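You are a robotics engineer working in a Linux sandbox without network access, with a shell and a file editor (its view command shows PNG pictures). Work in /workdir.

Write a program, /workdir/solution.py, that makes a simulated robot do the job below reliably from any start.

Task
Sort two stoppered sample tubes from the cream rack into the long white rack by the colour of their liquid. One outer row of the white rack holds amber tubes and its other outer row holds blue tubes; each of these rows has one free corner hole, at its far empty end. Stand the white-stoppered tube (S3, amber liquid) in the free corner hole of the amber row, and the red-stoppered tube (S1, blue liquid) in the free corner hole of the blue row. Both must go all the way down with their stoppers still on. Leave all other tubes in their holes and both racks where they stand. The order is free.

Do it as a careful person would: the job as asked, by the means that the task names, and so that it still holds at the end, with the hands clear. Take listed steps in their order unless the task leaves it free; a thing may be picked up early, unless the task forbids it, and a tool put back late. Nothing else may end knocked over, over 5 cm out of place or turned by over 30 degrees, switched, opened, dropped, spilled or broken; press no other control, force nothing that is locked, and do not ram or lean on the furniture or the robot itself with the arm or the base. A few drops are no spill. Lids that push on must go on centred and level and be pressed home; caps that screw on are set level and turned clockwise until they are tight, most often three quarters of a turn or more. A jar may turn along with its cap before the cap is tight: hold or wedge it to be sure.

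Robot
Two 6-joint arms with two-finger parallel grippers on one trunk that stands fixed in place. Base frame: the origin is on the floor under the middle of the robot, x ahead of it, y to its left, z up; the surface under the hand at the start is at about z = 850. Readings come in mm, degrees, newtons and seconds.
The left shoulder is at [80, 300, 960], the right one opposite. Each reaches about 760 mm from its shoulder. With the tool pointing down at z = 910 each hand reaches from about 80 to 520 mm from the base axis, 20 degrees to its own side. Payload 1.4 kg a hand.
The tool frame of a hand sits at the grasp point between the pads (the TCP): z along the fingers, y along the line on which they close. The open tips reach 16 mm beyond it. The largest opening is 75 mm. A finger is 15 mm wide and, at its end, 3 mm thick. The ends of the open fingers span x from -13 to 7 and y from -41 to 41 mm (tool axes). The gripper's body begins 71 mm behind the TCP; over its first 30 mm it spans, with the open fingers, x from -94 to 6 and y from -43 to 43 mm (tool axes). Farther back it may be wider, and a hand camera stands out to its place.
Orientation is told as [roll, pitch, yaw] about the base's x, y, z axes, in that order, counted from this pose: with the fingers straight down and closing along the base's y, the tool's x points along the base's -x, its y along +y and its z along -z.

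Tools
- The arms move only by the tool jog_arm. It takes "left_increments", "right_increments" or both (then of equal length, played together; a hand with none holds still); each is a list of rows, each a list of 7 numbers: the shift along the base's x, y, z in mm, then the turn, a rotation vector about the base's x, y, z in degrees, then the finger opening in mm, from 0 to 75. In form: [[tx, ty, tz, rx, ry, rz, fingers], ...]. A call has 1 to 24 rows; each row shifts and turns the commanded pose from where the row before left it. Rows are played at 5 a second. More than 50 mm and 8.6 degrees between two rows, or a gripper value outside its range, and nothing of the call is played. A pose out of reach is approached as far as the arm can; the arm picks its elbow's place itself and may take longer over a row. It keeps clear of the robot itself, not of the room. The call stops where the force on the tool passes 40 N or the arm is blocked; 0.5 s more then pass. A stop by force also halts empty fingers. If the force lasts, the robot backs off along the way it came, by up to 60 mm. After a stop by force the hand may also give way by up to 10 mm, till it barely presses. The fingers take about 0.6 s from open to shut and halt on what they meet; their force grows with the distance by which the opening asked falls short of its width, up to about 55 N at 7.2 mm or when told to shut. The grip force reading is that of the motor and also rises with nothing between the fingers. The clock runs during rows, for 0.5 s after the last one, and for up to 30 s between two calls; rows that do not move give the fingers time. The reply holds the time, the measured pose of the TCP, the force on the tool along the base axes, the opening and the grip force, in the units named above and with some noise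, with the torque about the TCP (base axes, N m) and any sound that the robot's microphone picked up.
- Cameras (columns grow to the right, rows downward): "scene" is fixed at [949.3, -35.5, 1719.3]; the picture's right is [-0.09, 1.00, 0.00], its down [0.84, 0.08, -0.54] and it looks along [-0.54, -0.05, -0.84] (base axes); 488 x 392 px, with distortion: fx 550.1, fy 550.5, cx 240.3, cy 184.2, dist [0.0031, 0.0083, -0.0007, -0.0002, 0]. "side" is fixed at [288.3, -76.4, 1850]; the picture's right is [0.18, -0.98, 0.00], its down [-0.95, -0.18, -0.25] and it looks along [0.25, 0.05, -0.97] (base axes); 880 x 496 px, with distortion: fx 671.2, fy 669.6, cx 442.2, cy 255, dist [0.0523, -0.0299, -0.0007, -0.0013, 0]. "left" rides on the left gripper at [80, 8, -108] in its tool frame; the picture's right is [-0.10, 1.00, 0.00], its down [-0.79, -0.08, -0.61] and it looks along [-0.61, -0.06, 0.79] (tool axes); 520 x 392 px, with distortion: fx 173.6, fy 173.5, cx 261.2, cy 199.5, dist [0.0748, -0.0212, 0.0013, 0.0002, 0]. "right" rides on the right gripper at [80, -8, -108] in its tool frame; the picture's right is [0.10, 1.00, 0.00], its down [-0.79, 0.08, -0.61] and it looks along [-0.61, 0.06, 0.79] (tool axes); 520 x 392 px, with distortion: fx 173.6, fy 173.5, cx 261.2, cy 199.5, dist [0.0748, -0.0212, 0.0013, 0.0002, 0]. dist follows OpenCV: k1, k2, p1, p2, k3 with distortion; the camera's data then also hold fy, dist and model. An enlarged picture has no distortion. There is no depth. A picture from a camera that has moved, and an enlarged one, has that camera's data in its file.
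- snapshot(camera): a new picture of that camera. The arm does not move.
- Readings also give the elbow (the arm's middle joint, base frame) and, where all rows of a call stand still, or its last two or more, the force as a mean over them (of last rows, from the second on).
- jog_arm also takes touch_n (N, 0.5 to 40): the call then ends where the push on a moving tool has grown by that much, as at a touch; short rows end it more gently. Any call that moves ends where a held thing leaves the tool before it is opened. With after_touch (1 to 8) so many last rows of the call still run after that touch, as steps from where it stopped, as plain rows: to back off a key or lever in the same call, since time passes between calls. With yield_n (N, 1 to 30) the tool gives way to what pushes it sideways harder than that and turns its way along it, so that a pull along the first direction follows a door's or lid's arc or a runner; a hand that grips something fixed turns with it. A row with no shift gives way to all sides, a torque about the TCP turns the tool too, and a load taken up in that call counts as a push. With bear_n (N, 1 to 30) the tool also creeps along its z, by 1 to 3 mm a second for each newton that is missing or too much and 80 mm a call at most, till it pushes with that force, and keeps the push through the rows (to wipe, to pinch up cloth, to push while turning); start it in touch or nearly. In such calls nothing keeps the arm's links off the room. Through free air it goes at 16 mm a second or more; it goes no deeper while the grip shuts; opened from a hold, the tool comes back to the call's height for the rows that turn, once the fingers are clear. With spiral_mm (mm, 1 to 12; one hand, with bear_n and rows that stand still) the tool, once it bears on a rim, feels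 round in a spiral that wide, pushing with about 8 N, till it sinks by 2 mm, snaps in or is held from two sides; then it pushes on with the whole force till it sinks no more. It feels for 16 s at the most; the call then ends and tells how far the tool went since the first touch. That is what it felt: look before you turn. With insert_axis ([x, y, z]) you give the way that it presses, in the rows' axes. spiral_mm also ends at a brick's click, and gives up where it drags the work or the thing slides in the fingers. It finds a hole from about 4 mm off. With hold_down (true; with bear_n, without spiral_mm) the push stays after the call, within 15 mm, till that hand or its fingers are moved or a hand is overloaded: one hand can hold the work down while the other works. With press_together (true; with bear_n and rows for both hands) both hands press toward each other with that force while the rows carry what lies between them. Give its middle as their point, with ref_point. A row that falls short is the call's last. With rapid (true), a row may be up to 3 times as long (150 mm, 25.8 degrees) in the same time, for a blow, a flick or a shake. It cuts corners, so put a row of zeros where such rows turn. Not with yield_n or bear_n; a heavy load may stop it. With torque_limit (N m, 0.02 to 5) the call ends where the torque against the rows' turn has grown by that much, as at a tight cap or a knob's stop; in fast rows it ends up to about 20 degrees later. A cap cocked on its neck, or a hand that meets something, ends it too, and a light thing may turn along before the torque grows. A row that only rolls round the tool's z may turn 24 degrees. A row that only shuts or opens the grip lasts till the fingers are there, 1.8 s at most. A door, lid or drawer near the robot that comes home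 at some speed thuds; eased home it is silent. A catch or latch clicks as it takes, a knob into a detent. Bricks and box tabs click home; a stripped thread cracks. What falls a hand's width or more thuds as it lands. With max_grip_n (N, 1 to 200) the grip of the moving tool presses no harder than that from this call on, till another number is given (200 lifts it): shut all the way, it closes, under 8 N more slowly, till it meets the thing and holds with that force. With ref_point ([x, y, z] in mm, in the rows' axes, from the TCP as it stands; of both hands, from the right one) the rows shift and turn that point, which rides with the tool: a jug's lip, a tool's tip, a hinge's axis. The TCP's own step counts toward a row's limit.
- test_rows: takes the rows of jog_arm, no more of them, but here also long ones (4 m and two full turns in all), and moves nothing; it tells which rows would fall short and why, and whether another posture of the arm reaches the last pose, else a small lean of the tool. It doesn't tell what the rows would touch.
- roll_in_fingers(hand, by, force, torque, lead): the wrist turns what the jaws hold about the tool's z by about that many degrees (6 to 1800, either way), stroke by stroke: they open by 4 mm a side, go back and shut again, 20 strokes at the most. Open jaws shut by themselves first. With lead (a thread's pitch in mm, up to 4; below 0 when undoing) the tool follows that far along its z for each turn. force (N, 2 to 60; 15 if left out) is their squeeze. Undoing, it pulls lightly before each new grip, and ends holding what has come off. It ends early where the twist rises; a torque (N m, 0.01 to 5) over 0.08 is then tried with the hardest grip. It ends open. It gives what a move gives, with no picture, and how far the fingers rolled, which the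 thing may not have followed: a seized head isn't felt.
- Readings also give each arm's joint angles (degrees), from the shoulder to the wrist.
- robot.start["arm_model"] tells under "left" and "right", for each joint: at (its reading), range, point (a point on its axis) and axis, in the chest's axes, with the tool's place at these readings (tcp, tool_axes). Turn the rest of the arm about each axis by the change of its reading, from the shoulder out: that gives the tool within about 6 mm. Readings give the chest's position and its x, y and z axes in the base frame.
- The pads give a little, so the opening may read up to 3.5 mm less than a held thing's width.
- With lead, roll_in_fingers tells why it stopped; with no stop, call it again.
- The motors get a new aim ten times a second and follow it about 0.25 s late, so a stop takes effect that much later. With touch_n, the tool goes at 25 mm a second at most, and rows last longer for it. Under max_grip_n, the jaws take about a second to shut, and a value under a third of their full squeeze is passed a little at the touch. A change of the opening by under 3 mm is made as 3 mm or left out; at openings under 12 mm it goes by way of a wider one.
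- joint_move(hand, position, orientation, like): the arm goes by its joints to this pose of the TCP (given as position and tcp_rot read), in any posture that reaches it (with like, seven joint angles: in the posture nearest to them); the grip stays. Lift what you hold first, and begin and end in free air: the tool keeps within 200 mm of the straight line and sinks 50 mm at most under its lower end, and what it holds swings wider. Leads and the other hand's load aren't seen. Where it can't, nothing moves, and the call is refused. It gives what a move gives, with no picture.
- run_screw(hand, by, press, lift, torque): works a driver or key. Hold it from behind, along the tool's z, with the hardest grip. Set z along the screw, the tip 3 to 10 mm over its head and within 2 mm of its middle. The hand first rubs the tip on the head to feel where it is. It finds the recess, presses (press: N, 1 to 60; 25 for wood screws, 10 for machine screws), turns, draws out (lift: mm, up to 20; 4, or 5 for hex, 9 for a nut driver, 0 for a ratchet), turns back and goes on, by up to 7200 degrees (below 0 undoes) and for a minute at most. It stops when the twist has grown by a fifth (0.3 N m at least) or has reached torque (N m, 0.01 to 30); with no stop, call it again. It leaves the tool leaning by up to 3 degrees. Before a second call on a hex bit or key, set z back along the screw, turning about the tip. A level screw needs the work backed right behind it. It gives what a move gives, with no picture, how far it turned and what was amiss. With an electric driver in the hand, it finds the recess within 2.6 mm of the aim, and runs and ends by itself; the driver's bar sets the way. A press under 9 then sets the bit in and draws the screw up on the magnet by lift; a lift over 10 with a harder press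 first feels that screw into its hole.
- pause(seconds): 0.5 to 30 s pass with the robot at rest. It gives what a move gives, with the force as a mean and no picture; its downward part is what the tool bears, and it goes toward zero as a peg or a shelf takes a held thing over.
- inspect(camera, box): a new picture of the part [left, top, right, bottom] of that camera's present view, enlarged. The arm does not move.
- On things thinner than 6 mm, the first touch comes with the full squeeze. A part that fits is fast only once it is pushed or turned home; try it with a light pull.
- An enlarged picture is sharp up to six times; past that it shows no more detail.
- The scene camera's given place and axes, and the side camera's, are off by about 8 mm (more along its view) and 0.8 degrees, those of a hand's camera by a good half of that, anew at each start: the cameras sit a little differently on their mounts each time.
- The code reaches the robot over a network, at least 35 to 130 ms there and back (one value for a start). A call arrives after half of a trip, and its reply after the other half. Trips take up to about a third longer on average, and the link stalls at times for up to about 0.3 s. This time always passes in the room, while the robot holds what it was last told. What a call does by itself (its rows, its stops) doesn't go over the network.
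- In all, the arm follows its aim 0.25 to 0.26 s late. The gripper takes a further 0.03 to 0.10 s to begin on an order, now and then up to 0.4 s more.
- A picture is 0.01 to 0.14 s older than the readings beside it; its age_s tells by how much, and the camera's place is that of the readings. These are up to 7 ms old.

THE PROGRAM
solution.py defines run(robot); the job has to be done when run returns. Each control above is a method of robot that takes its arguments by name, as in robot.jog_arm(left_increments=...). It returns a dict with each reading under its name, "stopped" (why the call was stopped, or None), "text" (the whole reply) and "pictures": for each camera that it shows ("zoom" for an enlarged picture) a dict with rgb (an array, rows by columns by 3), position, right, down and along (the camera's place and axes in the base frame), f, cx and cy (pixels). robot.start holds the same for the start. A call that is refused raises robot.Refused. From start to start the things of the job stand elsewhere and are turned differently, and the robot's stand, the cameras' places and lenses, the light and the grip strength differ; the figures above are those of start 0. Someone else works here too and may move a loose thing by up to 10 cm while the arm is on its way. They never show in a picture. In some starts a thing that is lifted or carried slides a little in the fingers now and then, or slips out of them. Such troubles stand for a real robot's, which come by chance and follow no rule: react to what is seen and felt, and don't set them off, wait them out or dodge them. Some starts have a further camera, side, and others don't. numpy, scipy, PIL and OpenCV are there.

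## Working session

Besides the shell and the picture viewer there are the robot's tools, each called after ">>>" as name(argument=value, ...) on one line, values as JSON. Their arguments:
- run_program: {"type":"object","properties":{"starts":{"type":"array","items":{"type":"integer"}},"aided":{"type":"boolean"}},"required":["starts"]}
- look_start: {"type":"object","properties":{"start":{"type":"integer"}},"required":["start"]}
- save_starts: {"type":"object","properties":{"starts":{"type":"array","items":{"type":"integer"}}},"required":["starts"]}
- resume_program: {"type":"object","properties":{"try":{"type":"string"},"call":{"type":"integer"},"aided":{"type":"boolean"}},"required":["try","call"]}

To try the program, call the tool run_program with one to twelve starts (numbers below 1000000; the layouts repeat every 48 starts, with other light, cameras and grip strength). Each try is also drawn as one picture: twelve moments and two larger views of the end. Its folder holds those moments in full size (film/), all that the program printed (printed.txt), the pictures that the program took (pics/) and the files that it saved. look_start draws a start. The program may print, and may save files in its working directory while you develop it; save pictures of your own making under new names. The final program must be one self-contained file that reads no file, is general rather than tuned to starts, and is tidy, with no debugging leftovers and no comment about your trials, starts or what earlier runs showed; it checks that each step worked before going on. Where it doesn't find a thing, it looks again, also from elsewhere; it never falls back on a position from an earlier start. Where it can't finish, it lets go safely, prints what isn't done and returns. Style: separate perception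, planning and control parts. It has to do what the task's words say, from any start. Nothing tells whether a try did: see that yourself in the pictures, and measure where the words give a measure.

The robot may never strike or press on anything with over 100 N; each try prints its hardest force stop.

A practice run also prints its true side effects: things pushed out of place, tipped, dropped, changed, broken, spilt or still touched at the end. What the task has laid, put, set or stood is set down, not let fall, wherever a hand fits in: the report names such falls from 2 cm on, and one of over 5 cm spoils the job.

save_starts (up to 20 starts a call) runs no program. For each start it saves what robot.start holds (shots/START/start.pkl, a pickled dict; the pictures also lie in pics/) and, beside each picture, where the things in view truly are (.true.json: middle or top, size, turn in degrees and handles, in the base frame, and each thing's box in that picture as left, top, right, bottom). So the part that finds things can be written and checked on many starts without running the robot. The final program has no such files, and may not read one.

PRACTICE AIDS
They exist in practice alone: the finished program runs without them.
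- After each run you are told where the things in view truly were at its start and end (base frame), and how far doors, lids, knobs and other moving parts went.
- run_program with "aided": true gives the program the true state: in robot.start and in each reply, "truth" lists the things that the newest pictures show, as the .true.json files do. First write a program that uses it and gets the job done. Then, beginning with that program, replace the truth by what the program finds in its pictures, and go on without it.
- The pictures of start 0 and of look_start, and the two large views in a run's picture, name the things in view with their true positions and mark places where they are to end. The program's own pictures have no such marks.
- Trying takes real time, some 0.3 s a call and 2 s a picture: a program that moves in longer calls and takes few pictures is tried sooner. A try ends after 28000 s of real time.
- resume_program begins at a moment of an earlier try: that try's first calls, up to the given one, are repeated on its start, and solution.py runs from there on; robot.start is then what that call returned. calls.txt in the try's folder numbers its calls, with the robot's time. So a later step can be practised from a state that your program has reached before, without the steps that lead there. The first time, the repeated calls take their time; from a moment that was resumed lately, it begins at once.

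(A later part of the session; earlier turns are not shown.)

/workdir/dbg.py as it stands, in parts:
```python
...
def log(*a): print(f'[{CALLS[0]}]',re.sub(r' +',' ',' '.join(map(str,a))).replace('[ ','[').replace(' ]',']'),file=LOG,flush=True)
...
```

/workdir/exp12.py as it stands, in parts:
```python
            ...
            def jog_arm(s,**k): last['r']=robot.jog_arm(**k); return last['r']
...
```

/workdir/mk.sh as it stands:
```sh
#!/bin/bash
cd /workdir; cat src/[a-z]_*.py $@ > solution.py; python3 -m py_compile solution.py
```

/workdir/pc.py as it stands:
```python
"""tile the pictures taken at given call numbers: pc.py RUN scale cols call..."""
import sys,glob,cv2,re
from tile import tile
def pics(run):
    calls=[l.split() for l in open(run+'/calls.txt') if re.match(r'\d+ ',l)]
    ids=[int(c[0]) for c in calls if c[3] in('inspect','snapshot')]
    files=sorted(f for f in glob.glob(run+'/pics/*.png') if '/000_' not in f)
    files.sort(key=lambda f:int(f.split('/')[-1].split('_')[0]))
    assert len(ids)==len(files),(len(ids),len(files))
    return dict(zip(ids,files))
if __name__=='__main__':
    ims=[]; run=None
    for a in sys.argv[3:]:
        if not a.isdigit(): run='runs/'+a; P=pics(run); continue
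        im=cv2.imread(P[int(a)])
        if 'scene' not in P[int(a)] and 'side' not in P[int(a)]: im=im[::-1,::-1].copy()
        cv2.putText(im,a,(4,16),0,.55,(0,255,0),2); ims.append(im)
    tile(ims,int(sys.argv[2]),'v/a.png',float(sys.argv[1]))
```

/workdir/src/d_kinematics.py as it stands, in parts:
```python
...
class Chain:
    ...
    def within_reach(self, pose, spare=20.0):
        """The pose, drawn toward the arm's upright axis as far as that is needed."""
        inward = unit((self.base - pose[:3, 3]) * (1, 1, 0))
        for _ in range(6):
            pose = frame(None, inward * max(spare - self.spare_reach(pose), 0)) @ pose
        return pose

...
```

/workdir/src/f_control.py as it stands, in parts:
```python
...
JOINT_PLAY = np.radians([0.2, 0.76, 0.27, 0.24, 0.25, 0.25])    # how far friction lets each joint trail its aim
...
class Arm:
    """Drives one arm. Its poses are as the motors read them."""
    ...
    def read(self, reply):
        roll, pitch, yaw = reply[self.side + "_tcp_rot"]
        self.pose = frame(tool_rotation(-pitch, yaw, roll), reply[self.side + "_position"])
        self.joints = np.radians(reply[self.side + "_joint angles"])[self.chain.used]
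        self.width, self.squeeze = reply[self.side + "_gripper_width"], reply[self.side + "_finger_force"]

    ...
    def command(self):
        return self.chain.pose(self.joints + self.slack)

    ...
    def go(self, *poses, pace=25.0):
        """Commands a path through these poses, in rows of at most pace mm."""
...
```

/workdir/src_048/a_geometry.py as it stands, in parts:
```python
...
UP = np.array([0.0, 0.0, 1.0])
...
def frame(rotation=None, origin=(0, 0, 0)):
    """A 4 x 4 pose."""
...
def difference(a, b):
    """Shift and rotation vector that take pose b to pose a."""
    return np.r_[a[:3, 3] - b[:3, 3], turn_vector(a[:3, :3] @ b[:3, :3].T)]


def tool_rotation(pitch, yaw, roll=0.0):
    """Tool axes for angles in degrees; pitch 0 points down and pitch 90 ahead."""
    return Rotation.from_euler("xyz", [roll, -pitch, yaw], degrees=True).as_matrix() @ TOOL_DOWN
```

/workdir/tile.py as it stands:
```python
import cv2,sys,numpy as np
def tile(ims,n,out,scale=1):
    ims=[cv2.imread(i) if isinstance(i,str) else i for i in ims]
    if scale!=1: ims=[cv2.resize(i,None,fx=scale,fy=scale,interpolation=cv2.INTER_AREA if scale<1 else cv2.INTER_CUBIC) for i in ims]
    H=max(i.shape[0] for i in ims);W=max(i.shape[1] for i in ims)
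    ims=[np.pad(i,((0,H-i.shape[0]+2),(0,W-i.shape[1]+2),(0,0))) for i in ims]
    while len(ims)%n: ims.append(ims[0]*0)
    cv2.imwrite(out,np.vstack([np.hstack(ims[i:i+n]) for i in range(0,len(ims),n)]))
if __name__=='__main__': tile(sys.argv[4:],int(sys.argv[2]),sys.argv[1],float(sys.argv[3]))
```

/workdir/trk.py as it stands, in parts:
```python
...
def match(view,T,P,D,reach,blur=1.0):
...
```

```bash
cd /workdir && cat > x_play.py <<'E'

def run(robot):
    np.set_printoptions(precision=2,suppress=True,linewidth=200)
    out=open('log.txt','w')
    for side in ('left','right'):
        a=Arm(robot,side); ch=a.chain
        a.go(frame(None, 30 * UP) @ a.command, frame(tool_rotation(25, 0), a.command[:3, 3] + 140 * UP))
        for reach,pitch in ((560,70),(760,80)):
            pose=ch.within_reach(frame(tool_rotation(pitch,0),ch.base+(reach,0,1120)),28)
            a.go(frame(tool_rotation(pitch,0),ch.base+(470,0,1125)),pose)
            aim=a.joints+a.slack
            amp=np.radians([1.2,2.6,1.6,1.5,1.5,1.5])
            res=[]
            for k,(sign,n) in enumerate(((-1,12),(1,12),(-1,12),(1,24),(-1,24))):
                path=[aim+sign*amp*t for t in np.arange(0,n+1)/n]
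                P=[ch.pose(q) for q in path]
                rows=[[*map(float,d[:3]),*map(float,np.degrees(d[3:])),75.] for d in (difference(y,x) for x,y in zip(P,P[1:]))]
                a.read(robot.jog_arm(**{side+'_increments':rows},yield_n=30)); aim=path[-1]
                res.append(aim-a.joints)
            q=a.joints.copy(); a.read(robot.pause(seconds=3)); creep=a.joints-q
            res=np.degrees(res)
            print(side[0],reach,(res[1]-res[0])/2,(res[1]-res[2])/2,(res[3]-res[4])/2,'creep',np.degrees(creep),file=out,flush=True)
            a.slack=-JOINT_PLAY
        a.go(frame(tool_rotation(70,0),ch.base+(470,0,1125)))
E
./mk.sh x_play.py; sed -n '/^\[31[0-9]\] placing/,$p' runs/051_start5/log.txt | grep -v " tube \[" | cut -c1-170 | head -50
```

```text
[319] placing right 248 p100 a0 now 92 spare -2 rel 43
[319] >> swing
[324] held 91.7 [-11.5 -8.4 83.3] z 933 11.2 6.1
[327] held 91.7 [-11.4 -8.4 83.4] z 931 11.2 6.4
[330] held 91.7 [-11.5 -8.4 83.3] z 924 11.2 5.9
[333] held 91.7 [-11.4 -8.4 83.3] z 919 11.2 6.1
[336] held 91.7 [-11.5 -8.4 83.3] z 915 11.2 6.4
[339] held 92.2 [-11.5 -8.4 83.2] z 913 11.2 6.4
[342] held 94.0 [-11.6 -8.5 82.7] z 911 11.2 6.5
[345] held 97.0 [-11.7 -8.6 81.8] z 907 11.4 5.8
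[348] held 100.3 [-11.8 -8.7 80.9] z 903 11.4 6.4
[351] held 100.8 [-11.7 -8.5 81.] z 916 11.2 5.7
[351] << swing None
[354] r white [0.33, 0.9] lead [2.8 -0.2 -5.4] w 11.2 spare 17 place [789.9 -157.4 844.7] tilt [-0.9 -2.6 0.]
[354] >> align
[356] r white [0.92] tip [-204.1 -15.6 80.1] lean [35.9 2.3] lead [2.8 1.9 -6.7] w 11.2 spare 20 
[358] TROUBLE the right camera doesn't see the white rack where it should be [0.0]
[360] TROUBLE the right camera doesn't see the white rack where it should be [0.0]
[364] TROUBLE the right camera doesn't see the white rack where it should be [0.0, 0.0, 0.0, 0.0, 0.0]
[364] << align None
[364] placing right 127 p101 a0 now 101 spare 21 rel 44
[371] M -6.0 g dz -6.6 z 11.1 off [0.9 -1.] g [0.1 -0.6] tip [0.9 -1.1] aim [0 0] in [-11. -8. 85.] sp 18 [25. 62.] [0 91]
[375] M -5.0 g dz -5.0 z 5.1 off [-0.5 -0.4] g [-1. 0.] tip [-0.5 -0.4] aim [0 0] in [-10.3 -7.4 85.9] sp 19 [29. 68.] [0 92]
[379] M -2.6 g dz -1.4 z 3.0 off [-1.1 -0.2] g [-1.3 -0.6] tip [-1.1 -0.2] aim [0 0] in [-9.6 -6.9 86.6] sp 19 [37. 68.] [0 92]
[379] << hover None
[383] M -3.9 g dz -3.5 z -0.8 off [-1.1 0.1] g [-1.3 -0.1] tip [-1. 0.2] aim [0. 0.] in [-9.3 -6.6 86.9] sp 19 [29. 63.] [0 92]
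[387] M -2.2 g dz -3.5 z -4.1 off [-0.1 -0.7] g [-0.2 -0.7] tip [0. -0.7] aim [0. 0.] in [-9.3 -6.8 86.8] sp 18 [29. 57.] [0 91]
[391] M 0.0 g dz -2.5 z -5.4 off [-0.5 0.7] g [-0.3 0.7] tip [-0.3 0.6] aim [0. 0.] in [-8.8 -6.4 85.6] sp 18 [32. 36.] [7 93]
[395] M 0.0 g dz -0.2 z -5.3 off [-0.4 -0.7] g [-0.1 -0.8] tip [-0.3 -0.8] aim [0. 0.] in [-9.1 -6.2 85.2] sp 18 [32. 39.] [9 92]
[399] M -2.2 g dz 0.0 z -3.9 off [-0.2 0.5] g [0.1 0.4] tip [0. 0.5] aim [0. 0.] in [-9.5 -6. 83.9] sp 18 [36. 32.] [4 93]
[403] TROUBLE the two cameras don't agree on the tube None
[405] M 6.0 g dz 1.0 z -3.0 off [1. 0.1] g [0.8 -0.] tip [1. 0.1] aim [0 0] in [-9.5 -6. 83.9] sp 17 [46. 11.] [0]
[407] M 6.0 g dz 3.6 z 0.4 off [-0.5 0.6] g [-0.3 0.5] tip [-0.5 0.6] aim [0 0] in [-9.5 -6. 83.9] sp 18 [46. 11.] [0]
[409] M 6.0 g dz 4.6 z 5.0 off [-0.3 -0.6] g [0.1 -0.7] tip [-0.3 -0.6] aim [0 0] in [-9.5 -6. 83.9] sp 16 [46. 11.] [0]
[409] << draw_out None
[415] models [0.89]
[415] search side cream None (array([618.4, 97.3, 841.9]), array([0.5, 0.2, 0.5]))
[417] models [0.77, 0.76, 0.74, 0.74]
[417] search side white None (array([783.4, -141.9, 846.5]), array([0.5, -0.1, 0.4]))
[417] >> place
[420] r white [0.36, 0.91] tip [-391.1 -19.9 108.9] lean [51.7 4.5] lead [2.9 2.3 -4.4] w 11.2 spare 19 place [789.1 -156.2 845.] tilt [-0.8 -2.5 0.]
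[423] held 90.2 [-12.1 -8.8 85.5] z 1103 11.2 6.4
[427] l white [0.59, 1.03] grip pt [-437.1 7.5 257.3] pitch 52.4 lead [0.4 -3.4 -5.1] w 75.0 spare 21 place [789.4 -142. 842.9] tilt [0.2 -1.5 0.]
[427] placing right 82 p90 a0 now 90 spare 8 rel 28
[427] >> align
[429] r white [0.9] tip [-196.5 -11.3 75.3] lean [27.2 2.3] lead [3.1 -2.4 -5.6] w 11.2 spare 20 
[432] TROUBLE the right camera doesn't see the white rack where it should be [0.16, 0.18, 0.25]
[436] TROUBLE the right camera doesn't see the white rack where it should be [0.04, 0.05, 0.19, 0.23, 0.22]
[440] TROUBLE the right camera doesn't see the white rack where it should be [0.37, 0.39, 0.15, 0.17, 0.22]
[440] << align None
```

>>> run_program(starts=[35,39,3,5,12,1], aided=true)

```text
start 35: the program ran to its end; ended at 120 s after 32 calls; force stops 0; side effects: none; picture: runs/052_start35/film.png
truly, at the start (base frame, mm): sample tube middle [567.0, 104.0, 905.0], turned -90.0 degrees; white rack back row hole 15 top [777.0, -256.0, 887.0], turned -90.0 degrees; sample tube middle [567.0, 156.0, 905.0], turned -90.0 degrees; white rack front row hole 1 top [711.0, -44.0, 887.0], turned -90.0 degrees; tube stopper middle [567.0, 156.0, 957.0], turned -90.0 degrees; glass test tube middle [592.0, 129.0, 905.0], turned -90.0 degrees; vortex mixer speed dial middle [578.0, 498.0, 883.0], turned to 0.0 degrees (shut 0.0, open 140.0); tube stopper middle [567.0, 104.0, 957.0], turned -90.0 degrees; cream tube rack middle [580.0, 90.0, 881.0], turned -90.0 degrees; glass test tube middle [592.0, 78.0, 905.0], turned -90.0 degrees; vortex mixer mode dial middle [578.0, 553.0, 883.0], turned to 50.0 degrees (shut 0.0, open 100.0); glass test tube middle [713.0, -256.0, 937.0], turned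 -90.0 degrees; blank tube middle [567.0, 26.0, 905.0], turned -90.0 degrees; glass test tube middle [713.0, -241.0, 937.0], turned -90.0 degrees; glass test tube middle [713.0, -226.0, 937.0], turned -90.0 degrees; glass test tube middle [713.0, -211.0, 937.0], turned -90.0 degrees
truly, at the end (base frame, mm): sample tube middle [567.0, 104.0, 905.0], turned -90.0 degrees; white rack back row hole 15 top [777.0, -256.0, 887.0], turned -90.0 degrees; sample tube middle [567.0, 156.0, 905.0], turned -90.0 degrees; white rack front row hole 1 top [711.0, -44.0, 887.0], turned -90.0 degrees; tube stopper middle [567.0, 156.0, 957.0], turned -90.0 degrees; tube stopper middle [567.0, 104.0, 957.0], turned -90.0 degrees; glass test tube middle [713.0, -256.0, 937.0], turned -90.0 degrees; glass test tube middle [592.0, 129.0, 905.0], turned -90.0 degrees; glass test tube middle [713.0, -241.0, 937.0], turned -90.0 degrees; glass test tube middle [713.0, -226.0, 937.0], turned -90.0 degrees; glass test tube middle [713.0, -211.0, 937.0], turned -90.0 degrees; glass test tube middle [712.0, -195.0, 937.0], turned -90.0 degrees; glass test tube middle [712.0, -180.0, 937.0], turned -90.0 degrees; vortex mixer speed dial middle [578.0, 498.0, 883.0], turned to 0.0 degrees (shut 0.0, open 140.0); glass test tube middle [712.0, -165.0, 937.0], turned -90.0 degrees; vortex mixer cup middle [677.0, 525.0, 951.0], slid to -0.0 (shut 0.0, open 3.0)
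truly, parts that move: vortex mixer speed dial turns from 0 (shut) to 140 (open) degrees: 0 at the start, 0 to 0 on the way, 0 at the end; vortex mixer mode dial turns from 0 (shut) to 100 (open) degrees: 50 at the start, 50 to 50 on the way, 50 at the end; vortex mixer cup slides from 0 (shut) to 3 (open) mm: -0 at the start, -0 to -0 on the way, -0 at the end

start 39: the program ran to its end; ended at 120 s after 32 calls; force stops 0; side effects: none; picture: runs/052_start39/film.png
truly, at the start (base frame, mm): sample tube middle [539.0, 204.0, 905.0], turned -90.0 degrees; white rack back row hole 15 top [749.0, -156.0, 887.0], turned -90.0 degrees; sample tube middle [539.0, 256.0, 905.0], turned -90.0 degrees; white rack front row hole 1 top [683.0, 56.0, 887.0], turned -90.0 degrees; tube stopper middle [539.0, 256.0, 957.0], turned -90.0 degrees; glass test tube middle [564.0, 229.0, 905.0], turned -90.0 degrees; tube stopper middle [539.0, 204.0, 957.0], turned -90.0 degrees; cream tube rack middle [552.0, 190.0, 881.0], turned -90.0 degrees; glass test tube middle [564.0, 178.0, 905.0], turned -90.0 degrees; blank tube middle [539.0, 126.0, 905.0], turned -90.0 degrees; glass test tube middle [685.0, -156.0, 937.0], turned -90.0 degrees; glass test tube middle [685.0, -141.0, 937.0], turned -90.0 degrees; glass test tube middle [685.0, -126.0, 937.0], turned -90.0 degrees; glass test tube middle [685.0, -111.0, 937.0], turned -90.0 degrees; glass test tube middle [684.0, -95.0, 937.0], turned -90.0 degrees; glass test tube middle [684.0, -80.0, 937.0], turned -90.0 degrees
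truly, at the end (base frame, mm): sample tube middle [539.0, 204.0, 905.0], turned -90.0 degrees; white rack back row hole 15 top [749.0, -156.0, 887.0], turned -90.0 degrees; sample tube middle [539.0, 256.0, 905.0], turned -90.0 degrees; white rack front row hole 1 top [683.0, 56.0, 887.0], turned -90.0 degrees; tube stopper middle [539.0, 256.0, 957.0], turned -90.0 degrees; tube stopper middle [539.0, 204.0, 957.0], turned -90.0 degrees; glass test tube middle [564.0, 229.0, 905.0], turned -90.0 degrees; glass test tube middle [564.0, 178.0, 905.0], turned -90.0 degrees; cream tube rack middle [552.0, 190.0, 881.0], turned -90.0 degrees; glass test tube middle [685.0, -156.0, 937.0], turned -90.0 degrees; blank tube middle [539.0, 126.0, 905.0], turned -90.0 degrees; glass test tube middle [685.0, -141.0, 937.0], turned -90.0 degrees; glass test tube middle [685.0, -126.0, 937.0], turned -90.0 degrees; glass test tube middle [685.0, -111.0, 937.0], turned -90.0 degrees; glass test tube middle [684.0, -95.0, 937.0], turned -90.0 degrees; glass test tube middle [684.0, -80.0, 937.0], turned -90.0 degrees

start 3: the program ran to its end; ended at 119 s after 32 calls; force stops 0; side effects: none; picture: runs/052_start3/film.png
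truly, at the start (base frame, mm): sample tube middle [533.0, 204.0, 905.0], turned -90.0 degrees; white rack back row hole 15 top [743.0, -156.0, 887.0], turned -90.0 degrees; sample tube middle [533.0, 256.0, 905.0], turned -90.0 degrees; white rack front row hole 1 top [677.0, 56.0, 887.0], turned -90.0 degrees; tube stopper middle [533.0, 256.0, 957.0], turned -90.0 degrees; glass test tube middle [558.0, 229.0, 905.0], turned -90.0 degrees; tube stopper middle [533.0, 204.0, 957.0], turned -90.0 degrees; cream tube rack middle [546.0, 190.0, 881.0], turned -90.0 degrees; glass test tube middle [558.0, 178.0, 905.0], turned -90.0 degrees; blank tube middle [533.0, 126.0, 905.0], turned -90.0 degrees; glass test tube middle [679.0, -156.0, 937.0], turned -90.0 degrees; glass test tube middle [679.0, -141.0, 937.0], turned -90.0 degrees; glass test tube middle [679.0, -126.0, 937.0], turned -90.0 degrees; glass test tube middle [679.0, -111.0, 937.0], turned -90.0 degrees; vortex mixer speed dial middle [578.0, 598.0, 883.0], turned to 0.0 degrees (shut 0.0, open 140.0); glass test tube middle [678.0, -95.0, 937.0], turned -90.0 degrees
truly, at the end (base frame, mm): sample tube middle [533.0, 204.0, 905.0], turned -90.0 degrees; white rack back row hole 15 top [743.0, -156.0, 887.0], turned -90.0 degrees; sample tube middle [533.0, 256.0, 905.0], turned -90.0 degrees; white rack front row hole 1 top [677.0, 56.0, 887.0], turned -90.0 degrees; tube stopper middle [533.0, 256.0, 957.0], turned -90.0 degrees; tube stopper middle [533.0, 204.0, 957.0], turned -90.0 degrees; glass test tube middle [558.0, 229.0, 905.0], turned -90.0 degrees; glass test tube middle [558.0, 178.0, 905.0], turned -90.0 degrees; glass test tube middle [679.0, -156.0, 937.0], turned -90.0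 degrees; cream tube rack middle [546.0, 190.0, 881.0], turned -90.0 degrees; glass test tube middle [679.0, -141.0, 937.0], turned -90.0 degrees; glass test tube middle [679.0, -126.0, 937.0], turned -90.0 degrees; blank tube middle [533.0, 126.0, 905.0], turned -90.0 degrees; glass test tube middle [679.0, -111.0, 937.0], turned -90.0 degrees; glass test tube middle [678.0, -95.0, 937.0], turned -90.0 degrees; glass test tube middle [678.0, -80.0, 937.0], turned -90.0 degrees
truly, parts that move: vortex mixer speed dial turns from 0 (shut) to 140 (open) degrees: 0 at the start, 0 to 0 on the way, 0 at the end

start 5: the program ran to its end; ended at 121 s after 32 calls; force stops 0; side effects: none; picture: runs/052_start5/film.png
truly, at the start (base frame, mm): sample tube middle [611.0, 104.0, 905.0], turned -90.0 degrees; white rack back row hole 15 top [821.0, -256.0, 887.0], turned -90.0 degrees; sample tube middle [611.0, 156.0, 905.0], turned -90.0 degrees; white rack front row hole 1 top [755.0, -44.0, 887.0], turned -90.0 degrees; vortex mixer speed dial middle [578.0, 498.0, 883.0], turned to 0.0 degrees (shut 0.0, open 140.0); tube stopper middle [611.0, 156.0, 957.0], turned -90.0 degrees; glass test tube middle [636.0, 129.0, 905.0], turned -90.0 degrees; tube stopper middle [611.0, 104.0, 957.0], turned -90.0 degrees; vortex mixer mode dial middle [578.0, 553.0, 883.0], turned to 50.0 degrees (shut 0.0, open 100.0); cream tube rack middle [624.0, 90.0, 881.0], turned -90.0 degrees; glass test tube middle [636.0, 78.0, 905.0], turned -90.0 degrees; blank tube middle [611.0, 26.0, 905.0], turned -90.0 degrees; vortex mixer middle [665.0, 525.0, 893.0], turned -90.0 degrees; vortex mixer cup middle [677.0, 525.0, 951.0], slid to -0.0 (shut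 0.0, open 3.0); glass test tube middle [757.0, -256.0, 937.0], turned -90.0 degrees; glass test tube middle [757.0, -241.0, 937.0], turned -90.0 degrees
truly, at the end (base frame, mm): sample tube middle [611.0, 104.0, 905.0], turned -90.0 degrees; white rack back row hole 15 top [821.0, -256.0, 887.0], turned -90.0 degrees; sample tube middle [611.0, 156.0, 905.0], turned -90.0 degrees; white rack front row hole 1 top [755.0, -44.0, 887.0], turned -90.0 degrees; tube stopper middle [611.0, 156.0, 957.0], turned -90.0 degrees; tube stopper middle [611.0, 104.0, 957.0], turned -90.0 degrees; glass test tube middle [636.0, 129.0, 905.0], turned -90.0 degrees; glass test tube middle [757.0, -256.0, 937.0], turned -90.0 degrees; glass test tube middle [757.0, -241.0, 937.0], turned -90.0 degrees; vortex mixer speed dial middle [578.0, 498.0, 883.0], turned to 0.0 degrees (shut 0.0, open 140.0); glass test tube middle [757.0, -226.0, 937.0], turned -90.0 degrees; vortex mixer cup middle [677.0, 525.0, 951.0], slid to -0.0 (shut 0.0, open 3.0); glass test tube middle [757.0, -211.0, 937.0], turned -90.0 degrees; glass test tube middle [756.0, -195.0, 937.0], turned -90.0 degrees; glass test tube middle [756.0, -180.0, 937.0], turned -90.0 degrees; glass test tube middle [636.0, 78.0, 905.0], turned -90.0 degrees
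truly, parts that move: vortex mixer speed dial turns from 0 (shut) to 140 (open) degrees: 0 at the start, 0 to 0 on the way, 0 at the end; vortex mixer mode dial turns from 0 (shut) to 100 (open) degrees: 50 at the start, 50 to 50 on the way, 50 at the end; vortex mixer cup slides from 0 (shut) to 3 (open) mm: -0 at the start, -0 to -0 on the way, -0 at the end

start 12: the program ran to its end; ended at 122 s after 32 calls; force stops 0; side effects: none; picture: runs/052_start12/film.png
truly, at the start (base frame, mm): sample tube middle [487.0, 251.0, 905.0], turned -90.0 degrees; white rack back row hole 15 top [697.0, -109.0, 887.0], turned -90.0 degrees; sample tube middle [487.0, 303.0, 905.0], turned -90.0 degrees; white rack front row hole 1 top [631.0, 103.0, 887.0], turned -90.0 degrees; tube stopper middle [487.0, 303.0, 957.0], turned -90.0 degrees; tube stopper middle [487.0, 251.0, 957.0], turned -90.0 degrees; cream tube rack middle [500.0, 237.0, 881.0], turned -90.0 degrees; glass test tube middle [512.0, 276.0, 905.0], turned -90.0 degrees; glass test tube middle [512.0, 225.0, 905.0], turned -90.0 degrees; blank tube middle [487.0, 173.0, 905.0], turned -90.0 degrees; glass test tube middle [633.0, -109.0, 937.0], turned -90.0 degrees; glass test tube middle [633.0, -94.0, 937.0], turned -90.0 degrees; glass test tube middle [633.0, -79.0, 937.0], turned -90.0 degrees; glass test tube middle [633.0, -64.0, 937.0], turned -90.0 degrees; glass test tube middle [632.0, -48.0, 937.0], turned -90.0 degrees; glass test tube middle [632.0, -33.0, 937.0], turned -90.0 degrees
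truly, at the end (base frame, mm): sample tube middle [487.0, 251.0, 905.0], turned -90.0 degrees; white rack back row hole 15 top [697.0, -109.0, 887.0], turned -90.0 degrees; sample tube middle [487.0, 303.0, 905.0], turned -90.0 degrees; white rack front row hole 1 top [631.0, 103.0, 887.0], turned -90.0 degrees; tube stopper middle [487.0, 303.0, 957.0], turned -90.0 degrees; tube stopper middle [487.0, 251.0, 957.0], turned -90.0 degrees; glass test tube middle [512.0, 276.0, 905.0], turned -90.0 degrees; glass test tube middle [512.0, 225.0, 905.0], turned -90.0 degrees; cream tube rack middle [500.0, 237.0, 881.0], turned -90.0 degrees; blank tube middle [487.0, 173.0, 905.0], turned -90.0 degrees; glass test tube middle [633.0, -109.0, 937.0], turned -90.0 degrees; glass test tube middle [633.0, -94.0, 937.0], turned -90.0 degrees; glass test tube middle [633.0, -79.0, 937.0], turned -90.0 degrees; glass test tube middle [697.0, 104.0, 937.0], turned -90.0 degrees; glass test tube middle [633.0, -64.0, 937.0], turned -90.0 degrees; glass test tube middle [697.0, 89.0, 937.0], turned -90.0 degrees

start 1: the program ran to its end; ended at 118 s after 32 calls; force stops 0; side effects: none; picture: runs/052_start1/film.png
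truly, at the start (base frame, mm): sample tube middle [559.0, 204.0, 905.0], turned -90.0 degrees; white rack back row hole 15 top [769.0, -156.0, 887.0], turned -90.0 degrees; sample tube middle [559.0, 256.0, 905.0], turned -90.0 degrees; white rack front row hole 1 top [703.0, 56.0, 887.0], turned -90.0 degrees; tube stopper middle [559.0, 256.0, 957.0], turned -90.0 degrees; glass test tube middle [584.0, 229.0, 905.0], turned -90.0 degrees; tube stopper middle [559.0, 204.0, 957.0], turned -90.0 degrees; cream tube rack middle [572.0, 190.0, 881.0], turned -90.0 degrees; glass test tube middle [584.0, 178.0, 905.0], turned -90.0 degrees; blank tube middle [559.0, 126.0, 905.0], turned -90.0 degrees; glass test tube middle [705.0, -156.0, 937.0], turned -90.0 degrees; glass test tube middle [705.0, -141.0, 937.0], turned -90.0 degrees; vortex mixer speed dial middle [578.0, 598.0, 883.0], turned to 0.0 degrees (shut 0.0, open 140.0); glass test tube middle [705.0, -126.0, 937.0], turned -90.0 degrees; glass test tube middle [705.0, -111.0, 937.0], turned -90.0 degrees; glass test tube middle [704.0, -95.0, 937.0], turned -90.0 degrees
truly, at the end (base frame, mm): sample tube middle [559.0, 204.0, 905.0], turned -90.0 degrees; white rack back row hole 15 top [769.0, -156.0, 887.0], turned -90.0 degrees; sample tube middle [559.0, 256.0, 905.0], turned -90.0 degrees; white rack front row hole 1 top [703.0, 56.0, 887.0], turned -90.0 degrees; tube stopper middle [559.0, 256.0, 957.0], turned -90.0 degrees; tube stopper middle [559.0, 204.0, 957.0], turned -90.0 degrees; glass test tube middle [584.0, 229.0, 905.0], turned -90.0 degrees; glass test tube middle [584.0, 178.0, 905.0], turned -90.0 degrees; cream tube rack middle [572.0, 190.0, 881.0], turned -90.0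 degrees; glass test tube middle [705.0, -156.0, 937.0], turned -90.0 degrees; blank tube middle [559.0, 126.0, 905.0], turned -90.0 degrees; glass test tube middle [705.0, -141.0, 937.0], turned -90.0 degrees; glass test tube middle [705.0, -126.0, 937.0], turned -90.0 degrees; glass test tube middle [705.0, -111.0, 937.0], turned -90.0 degrees; glass test tube middle [704.0, -95.0, 937.0], turned -90.0 degrees; glass test tube middle [704.0, -80.0, 937.0], turned -90.0 degrees
truly, parts that move: vortex mixer speed dial turns from 0 (shut) to 140 (open) degrees: 0 at the start, 0 to 0 on the way, 0 at the end
```

```bash
cd /workdir && for s in 35 39 3 5 12 1; do echo == $s; sed -e 's/  */ /g' -e 's/0\././g' -e 's/creep.*\[/c[/' runs/052_start$s/log.txt; done
```

```text
== 35
l 560 [.2 .7 .3 .2 .2 .3] [.15 .75 .35 .05 .3 .35] [.1 .7 .25 . .25 .45] c[. . . . . .]
l 760 [.25 .95 . .45 .45 .25] [.15 .95 . .2 .25 .3 ] [ .25 1. -.1 .2 .35 .3 ] c[. . . . . .]
r 560 [.15 .75 .15 .45 .2 .45] [.2 .75 .1 .45 .25 .25] [.15 .65 .35 .05 .2 .05] c[ . . -.1 . . . ]
r 760 [.2 .85 .05 .35 .3 .3 ] [.2 .75 .15 .2 .3 .25] [.3 1. .25 .15 .4 .35] c[ . -.1 -.1 . . . ]
== 39
l 560 [.1 .7 .2 .4 .1 .25] [.1 .65 .15 .3 .05 .3 ] [.2 .75 .35 . .3 .2 ] c[ . . -.1 . . . ]
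l 760 [.25 .85 .15 .2 .45 .35] [ .2 .75 .15 -.1 .3 .2 ] [ .2 .7 .4 -.2 .3 .25] c[. . . . .1 . ]
r 560 [.3 .9 .05 .6 .4 .25] [.25 .9 .15 .55 .3 .2 ] [.1 .8 .1 .25 .05 .25] c[ . -.1 -.1 -.1 . -.1]
r 760 [.25 1.05 .05 .45 .4 .3 ] [.25 1.05 .05 .35 .25 .2 ] [.35 1. .15 .35 .6 .45] c[-.1 -.2 . -.1 -.4 -.1]
== 3
l 560 [.3 .85 .2 .35 .5 .3 ] [.2 .85 .2 .4 .2 .4 ] [ .15 .7 .25 .1 -. .15] c[ . -.1 -.1 . . . ]
l 760 [ .3 1. -.15 .6 .4 .2 ] [.3 .9 . .5 .35 .35] [.35 .9 .15 .2 .4 .25] c[-.1 . -.1 . . . ]
r 560 [.25 .7 .3 .45 .2 .3 ] [.25 .6 .25 .3 .2 .25] [.2 .75 .15 .25 .25 .3 ] c[. . . . . .]
r 760 [.3 1.05 .15 .3 .35 .35] [.3 1. .1 .3 .35 .45] [ .35 .95 -.2 .15 .4 .25] c[ . . -.1 . . . ]
== 5
l 560 [.25 .8 .2 .4 .25 .35] [.25 .8 .25 .4 .2 .25] [.2 .75 .2 . .2 .2 ] c[-.1 . . . . . ]
l 760 [.3 .9 .25 .15 .4 .45] [.25 .95 .1 .25 .4 .45] [.35 .75 .2 .05 .5 .2 ] c[ . . -.1 . . . ]
r 560 [.2 .75 .1 .4 .15 .3 ] [.25 .7 .1 .35 .25 .35] [.2 .7 .05 .2 .25 .3 ] c[ . . -.1 . . . ]
r 760 [.25 1.1 . .5 .35 .3 ] [ .25 1.1 -.05 .5 .2 .25] [ .2 .85 .35 -.1 .15 .35] c[. . . . . .]
== 12
l 560 [.1 .7 .3 .2 .15 .35] [.15 .65 .35 .1 .25 .35] [.2 .65 .15 .1 .4 .25] c[. . . . . .]
l 760 [.2 .9 .05 .35 .3 .25] [ .15 .9 -.1 .5 .15 .35] [ .3 .95 -.05 .3 .3 .35] c[-.1 . . . . . ]
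r 560 [.2 .7 .3 .2 .25 .35] [.25 .7 .25 .1 .3 .35] [.2 .7 .35 .1 .25 .35] c[. . . . . .]
r 760 [ .25 1.15 -.15 .5 .2 .25] [.25 1.1 .1 .35 .25 .35] [ .3 .9 .2 -.1 .3 .3] c[ . . -.1 . . . ]
== 1
l 560 [.25 .85 .1 .4 .3 .3 ] [.15 .8 .1 .5 .25 .4 ] [.05 .7 .1 . .15 .25] c[. . . . . .]
l 760 [.25 1. .1 .35 .45 .3 ] [.25 .9 .2 .1 .45 .3 ] [.3 .85 .2 .1 .5 .25] c[-.1 . . . -.1 . ]
r 560 [.3 .65 .05 .2 .35 .3 ] [.25 .65 .05 .1 .25 .3 ] [.15 .75 .25 .2 .25 .2 ] c[ . . . . -.1 . ]
r 760 [ .2 .95 -.05 .45 .15 .35] [ .2 .85 -.15 .3 .15 .35] [ .35 .9 -.05 -.05 .35 .3 ] c[-.1 -.1 . . . . ]
```

```bash
cd /workdir && cat > t22.py <<'E'
import sys,re,glob,numpy as np
rows=[]
for f in sum((glob.glob(f'runs/{b}_*/log.txt') for b in sys.argv[1:]),[]):
    for l in open(f):
        m=re.match(r'\[\d+\] M (\S+) \S dz (\S+) z (\S+) off \[([^\]]*)\].* sp (\S+)',l)
        if m: rows.append((float(m[1]),float(m[2]),float(m[3]),*map(float,m[4].split()),float(m[5])))
a=np.array(rows); e=a[:,1]-a[:,0]
for lo,hi in((-99,4),(4,10),(10,16),(16,24),(24,35),(35,60),(60,999)):
    k=(a[:,5]>=lo)&(a[:,5]<hi)
    if k.any():
        h=k&(a[:,2]<-6)
        print(lo,hi,k.sum(),'z err sd %.1f'%e[k].std(),'pct',np.percentile(e[k],[0,1,5,50,95,99,100]).round(1),'in-hole rms',np.sqrt((a[h,3:5]**2).mean(0)).round(2) if h.any() else '', 'p95',np.percentile(np.hypot(*a[h,3:5].T),95).round(1) if h.any() else '')
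E
python3 t22.py 048 050 051; grep -E "placing|TROUB|>> swing|<< hover" runs/051_start37/log.txt | cut -c1-120 | head -14; grep -E "\] M " runs/051_start37/log.txt | head -20 | cut -c1-150
```

```text
-99 4 56 z err sd 10.0 pct [-29.  -25.1 -13.2   2.   20.2  25.1  25.3] in-hole rms [4.68 1.72] p95 6.7
4 10 61 z err sd 4.7 pct [-14.2 -13.7  -9.2  -0.9   5.6   9.2   9.9] in-hole rms [12.34  5.29] p95 23.9
10 16 68 z err sd 2.5 pct [-9.6 -7.2 -4.4  0.1  3.4  4.   4.6] in-hole rms [0.77 0.6 ] p95 1.5
16 24 61 z err sd 2.6 pct [-10.3  -8.1  -5.   -0.2   2.5   3.2   3.6] in-hole rms [0.56 0.56] p95 1.3
24 35 68 z err sd 1.7 pct [-3.4 -3.2 -2.9 -0.2  2.8  3.9  4.6] in-hole rms [0.53 0.96] p95 1.9
35 60 260 z err sd 1.8 pct [-5.  -4.8 -3.7  0.2  2.7  3.8  4.6] in-hole rms [0.5  0.47] p95 1.2
60 999 528 z err sd 1.3 pct [-8.2 -5.1 -1.8  0.1  2.   2.4  3.6] in-hole rms [0.59 0.5 ] p95 1.4
[71] placing left 52 p84 a16 now 66 spare 14 rel 15
[71] >> swing
[176] placing left 53 p84 a16 now 67 spare 12 rel 14
[176] >> swing
[281] placing left 53 p84 a16 now 67 spare 12 rel 14
[281] >> swing
[386] placing left 53 p84 a16 now 67 spare 12 rel 14
[471] TROUBLE the tube doesn't come to rest over its hole None
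[488] placing left 53 p84 a16 now 66 spare 13 rel 15
[488] >> swing
[593] placing left 53 p84 a16 now 67 spare 12 rel 14
[593] >> swing
[698] placing left 53 p84 a16 now 67 spare 12 rel 14
[698] >> swing
[395] M -6.0 g dz -14.9 z 10.5 off [-53.7 18.6] g [-52. 17.8] tip [-53.9 18.7] aim [0 0] in [-8.7 0.7 81.6] sp 5 [79. 91.] [55 52]
[401] M -4.7 g dz -3.9 z 6.4 off [-46.7 17.5] g [-45.9 17.1] tip [-46.8 17.5] aim [0 0] in [-8.6 0.7 81.6] sp 4 [77. 89.] [72 66]
[406] M -0.1 g dz -0.4 z 6.0 off [-45.8 17.5] g [-44.7 17.1] tip [-45.9 17.5] aim [0 0] in [-8.6 0.7 81.5] sp 4 [73. 88.] [72 65]
[411] M 0.0 g dz -9.2 z -3.2 off [-45.1 18.3] g [-43.8 17.7] tip [-45.3 18.3] aim [0 0] in [-8.7 0.7 81.5] sp 6 [76. 91.] [71 66]
[416] M 2.7 g dz 12.6 z 9.3 off [-44.7 15.7] g [-43.9 15.7] tip [-44.8 15.7] aim [0 0] in [-8. 0.7 81.7] sp 4 [73. 77.] [48 64]
[421] M -1.0 g dz -3.4 z 6.4 off [-39.9 15.9] g [-40.1 16.2] tip [-39.9 15.9] aim [0 0] in [-8.7 0.7 81.5] sp 4 [75. 89.] [71 65]
[426] M -0.1 g dz -1.4 z 4.9 off [-42.3 15.4] g [-41.7 15.3] tip [-42.3 15.4] aim [0 0] in [-8.7 0.8 81.4] sp 4 [73. 89.] [53 64]
[431] M 0.3 g dz -1.0 z 3.7 off [-38.7 15.] g [-38.8 15.1] tip [-38.7 15.] aim [0 0] in [-8.8 0.8 81.4] sp 4 [74. 91.] [72 64]
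[436] M 0.7 g dz 4.1 z 7.9 off [-41.5 15.1] g [-41.3 15.2] tip [-41.5 15.1] aim [0 0] in [-8.9 0.8 81.3] sp 4 [70. 91.] [72 65]
[441] M -0.6 g dz 3.4 z 11.2 off [-41.4 13.7] g [-41.3 14.] tip [-41.4 13.7] aim [0 0] in [-9. 0.8 81.3] sp 3 [71. 92.] [73 64]
[446] M -5.0 g dz -0.1 z 11.7 off [-37.9 12.9] g [-38.7 13.4] tip [-37.8 12.8] aim [0 0] in [-8.9 0.8 81.3] sp 3 [74. 91.] [71 63]
[451] M -5.2 g dz -8.9 z 2.3 off [-38.9 12.6] g [-39. 12.8] tip [-38.9 12.5] aim [0 0] in [-8.9 0.8 81.4] sp 4 [74. 92.] [72 64]
[456] M 1.1 g dz 0.7 z 2.3 off [-41.1 13.6] g [-40.8 13.6] tip [-41.2 13.6] aim [0 0] in [-8.9 0.8 81.5] sp 3 [76. 92.] [73 66]
[461] M 1.1 g dz -0.9 z 1.4 off [-40.9 13.4] g [-40.8 13.5] tip [-40.9 13.4] aim [0 0] in [-8.8 0.8 81.5] sp 4 [76. 92.] [72 65]
[466] M 1.4 g dz 0.2 z 1.8 off [-41.9 14.1] g [-41.6 13.9] tip [-41.9 14.1] aim [0 0] in [-8.8 0.8 81.5] sp 4 [79. 93.] [73 64]
[471] M 1.3 g dz -2.5 z -0.9 off [-43.4 14.7] g [-42.6 14.3] tip [-43.5 14.8] aim [0 0] in [-8.7 0.7 81.6] sp 3 [77. 91.] [73 64]
[812] M -6.0 g dz -11.3 z 13.8 off [-48.9 18.7] g [-48.1 18.7] tip [-49. 18.7] aim [0 0] in [-9.3 0.7 81.5] sp 4 [77. 85.] [73 58]
[818] M -6.0 g dz -6.0 z 7.8 off [-46.5 17.9] g [-45.5 17.7] tip [-46.5 17.9] aim [0 0] in [-8.8 0.7 81.5] sp 4 [74. 89.] [73 66]
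[823] M -0.5 g dz -1.5 z 6.4 off [-44.6 18.1] g [-43.8 17.8] tip [-44.7 18.1] aim [0 0] in [-8.7 0.8 81.5] sp 5 [75. 89.] [72 64]
[828] M -0.1 g dz -4.3 z 2.1 off [-41.9 17.7] g [-41.2 17.6] tip [-41.9 17.7] aim [0 0] in [-8.8 0.7 81.5] sp 5 [76. 89.] [71 65]
```

```bash
cd /workdir; grep -B3 -A3 TROUB runs/050_start36/log.txt | grep -v " tube \[" | cut -c1-170 | head -30; grep -B2 -A1 "see the cream" runs/051_start35/log.txt | cut -c1-170; grep -A6 "^\[287\] held" runs/051_start31/log.txt | cut -c1-150; python3 pc.py 0.6 4 051_start35 32 33 34 051_start31 289 290 291 292 293
```

```text
[241] >> align
[243] l white [0.78] tip [-87.4 53. 67.3] lean [10.5 -5.8] lead [1.3 -3. -5.] w 11.8 spare 6 
[246] TROUBLE the left camera doesn't see the white rack where it should be [0.14, 0.13, 0.15]
[249] TROUBLE the left camera doesn't see the white rack where it should be [0.11, 0.19, 0.21]
[253] TROUBLE the left camera doesn't see the white rack where it should be [0.0, 0.0, 0.14, 0.11, 0.32]
[253] << draw_out None
[258] models [0.83]
[258] search side cream None (array([461.7, 265.5, 854.2]), array([0.3, -0.7, 0.9]))
--
[270] >> align
[272] l white [0.71] tip [-93.8 61.1 65.4] lean [10.6 -6.3] lead [1.3 -3.2 -4.9] w 11.5 spare 7 
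[276] TROUBLE the left camera doesn't see the white rack where it should be [0.0, 0.0, 0.22, 0.4, 0.38]
[279] TROUBLE the left camera doesn't see the white rack where it should be [0.1, 0.14, 0.13]
[283] TROUBLE the left camera doesn't see the white rack where it should be [0.0, 0.0, 0.16, 0.18, 0.24]
[283] << draw_out None
[288] models [0.82]
[288] search side cream None (array([461.8, 265.4, 854.5]), array([0.3, -0.7, 0.9]))
--
[300] >> align
[302] l white [0.79] tip [-107.9 70.3 61.2] lean [10.6 -5.9] lead [1.6 -3.1 -4.6] w 11.5 spare 7 
[306] TROUBLE the left camera doesn't see the white rack where it should be [0.0, 0.0, 0.13, 0.11, 0.16]
[310] l white [0.56, 0.53, 0.26, 0.48, 0.49] tip [-16. 13.4 37.4] lean [0.1 -0.5] lead [0.8 -3.2 -5.9] w 11.5 spare -1 
[312] l white [0.67] tip [-9.3 5.3 14.6] lean [0.3 -0.2] lead [0.3 -3.4 -5.8] w 11.5 spare -2 
[312] << align None
[30] plan right 15 (76, -16)
[30] >> pick
[34] TROUBLE the right camera doesn't see the cream rack where it should be [0.4, 0.42, 0.22, 0.33, 0.31]
[40] models [0.85]
[287] held 80.3 [-9. -10. 87.] z 921 11.5 7.2
[290]  tube [39. 69.] 0.54 moved tip [-1.6 -0. 0.1] top [0.5 0. 0.1]
[291]  tube [69.] 0.38 moved tip [-4.5 0.4 0.3] top [0.9 0.2 0.2]
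[293]  tube [40. 67.] 0.56 moved tip [-1.4 -0.4 -0.1] top [0.1 -0.2 -0.1]
[293] TROUBLE the tube doesn't show between the fingers None
[301] models [0.92]
[301] search side cream None (array([587.8, 253. , 852.7]), array([-0.1, 0.1, -0.1]))
```

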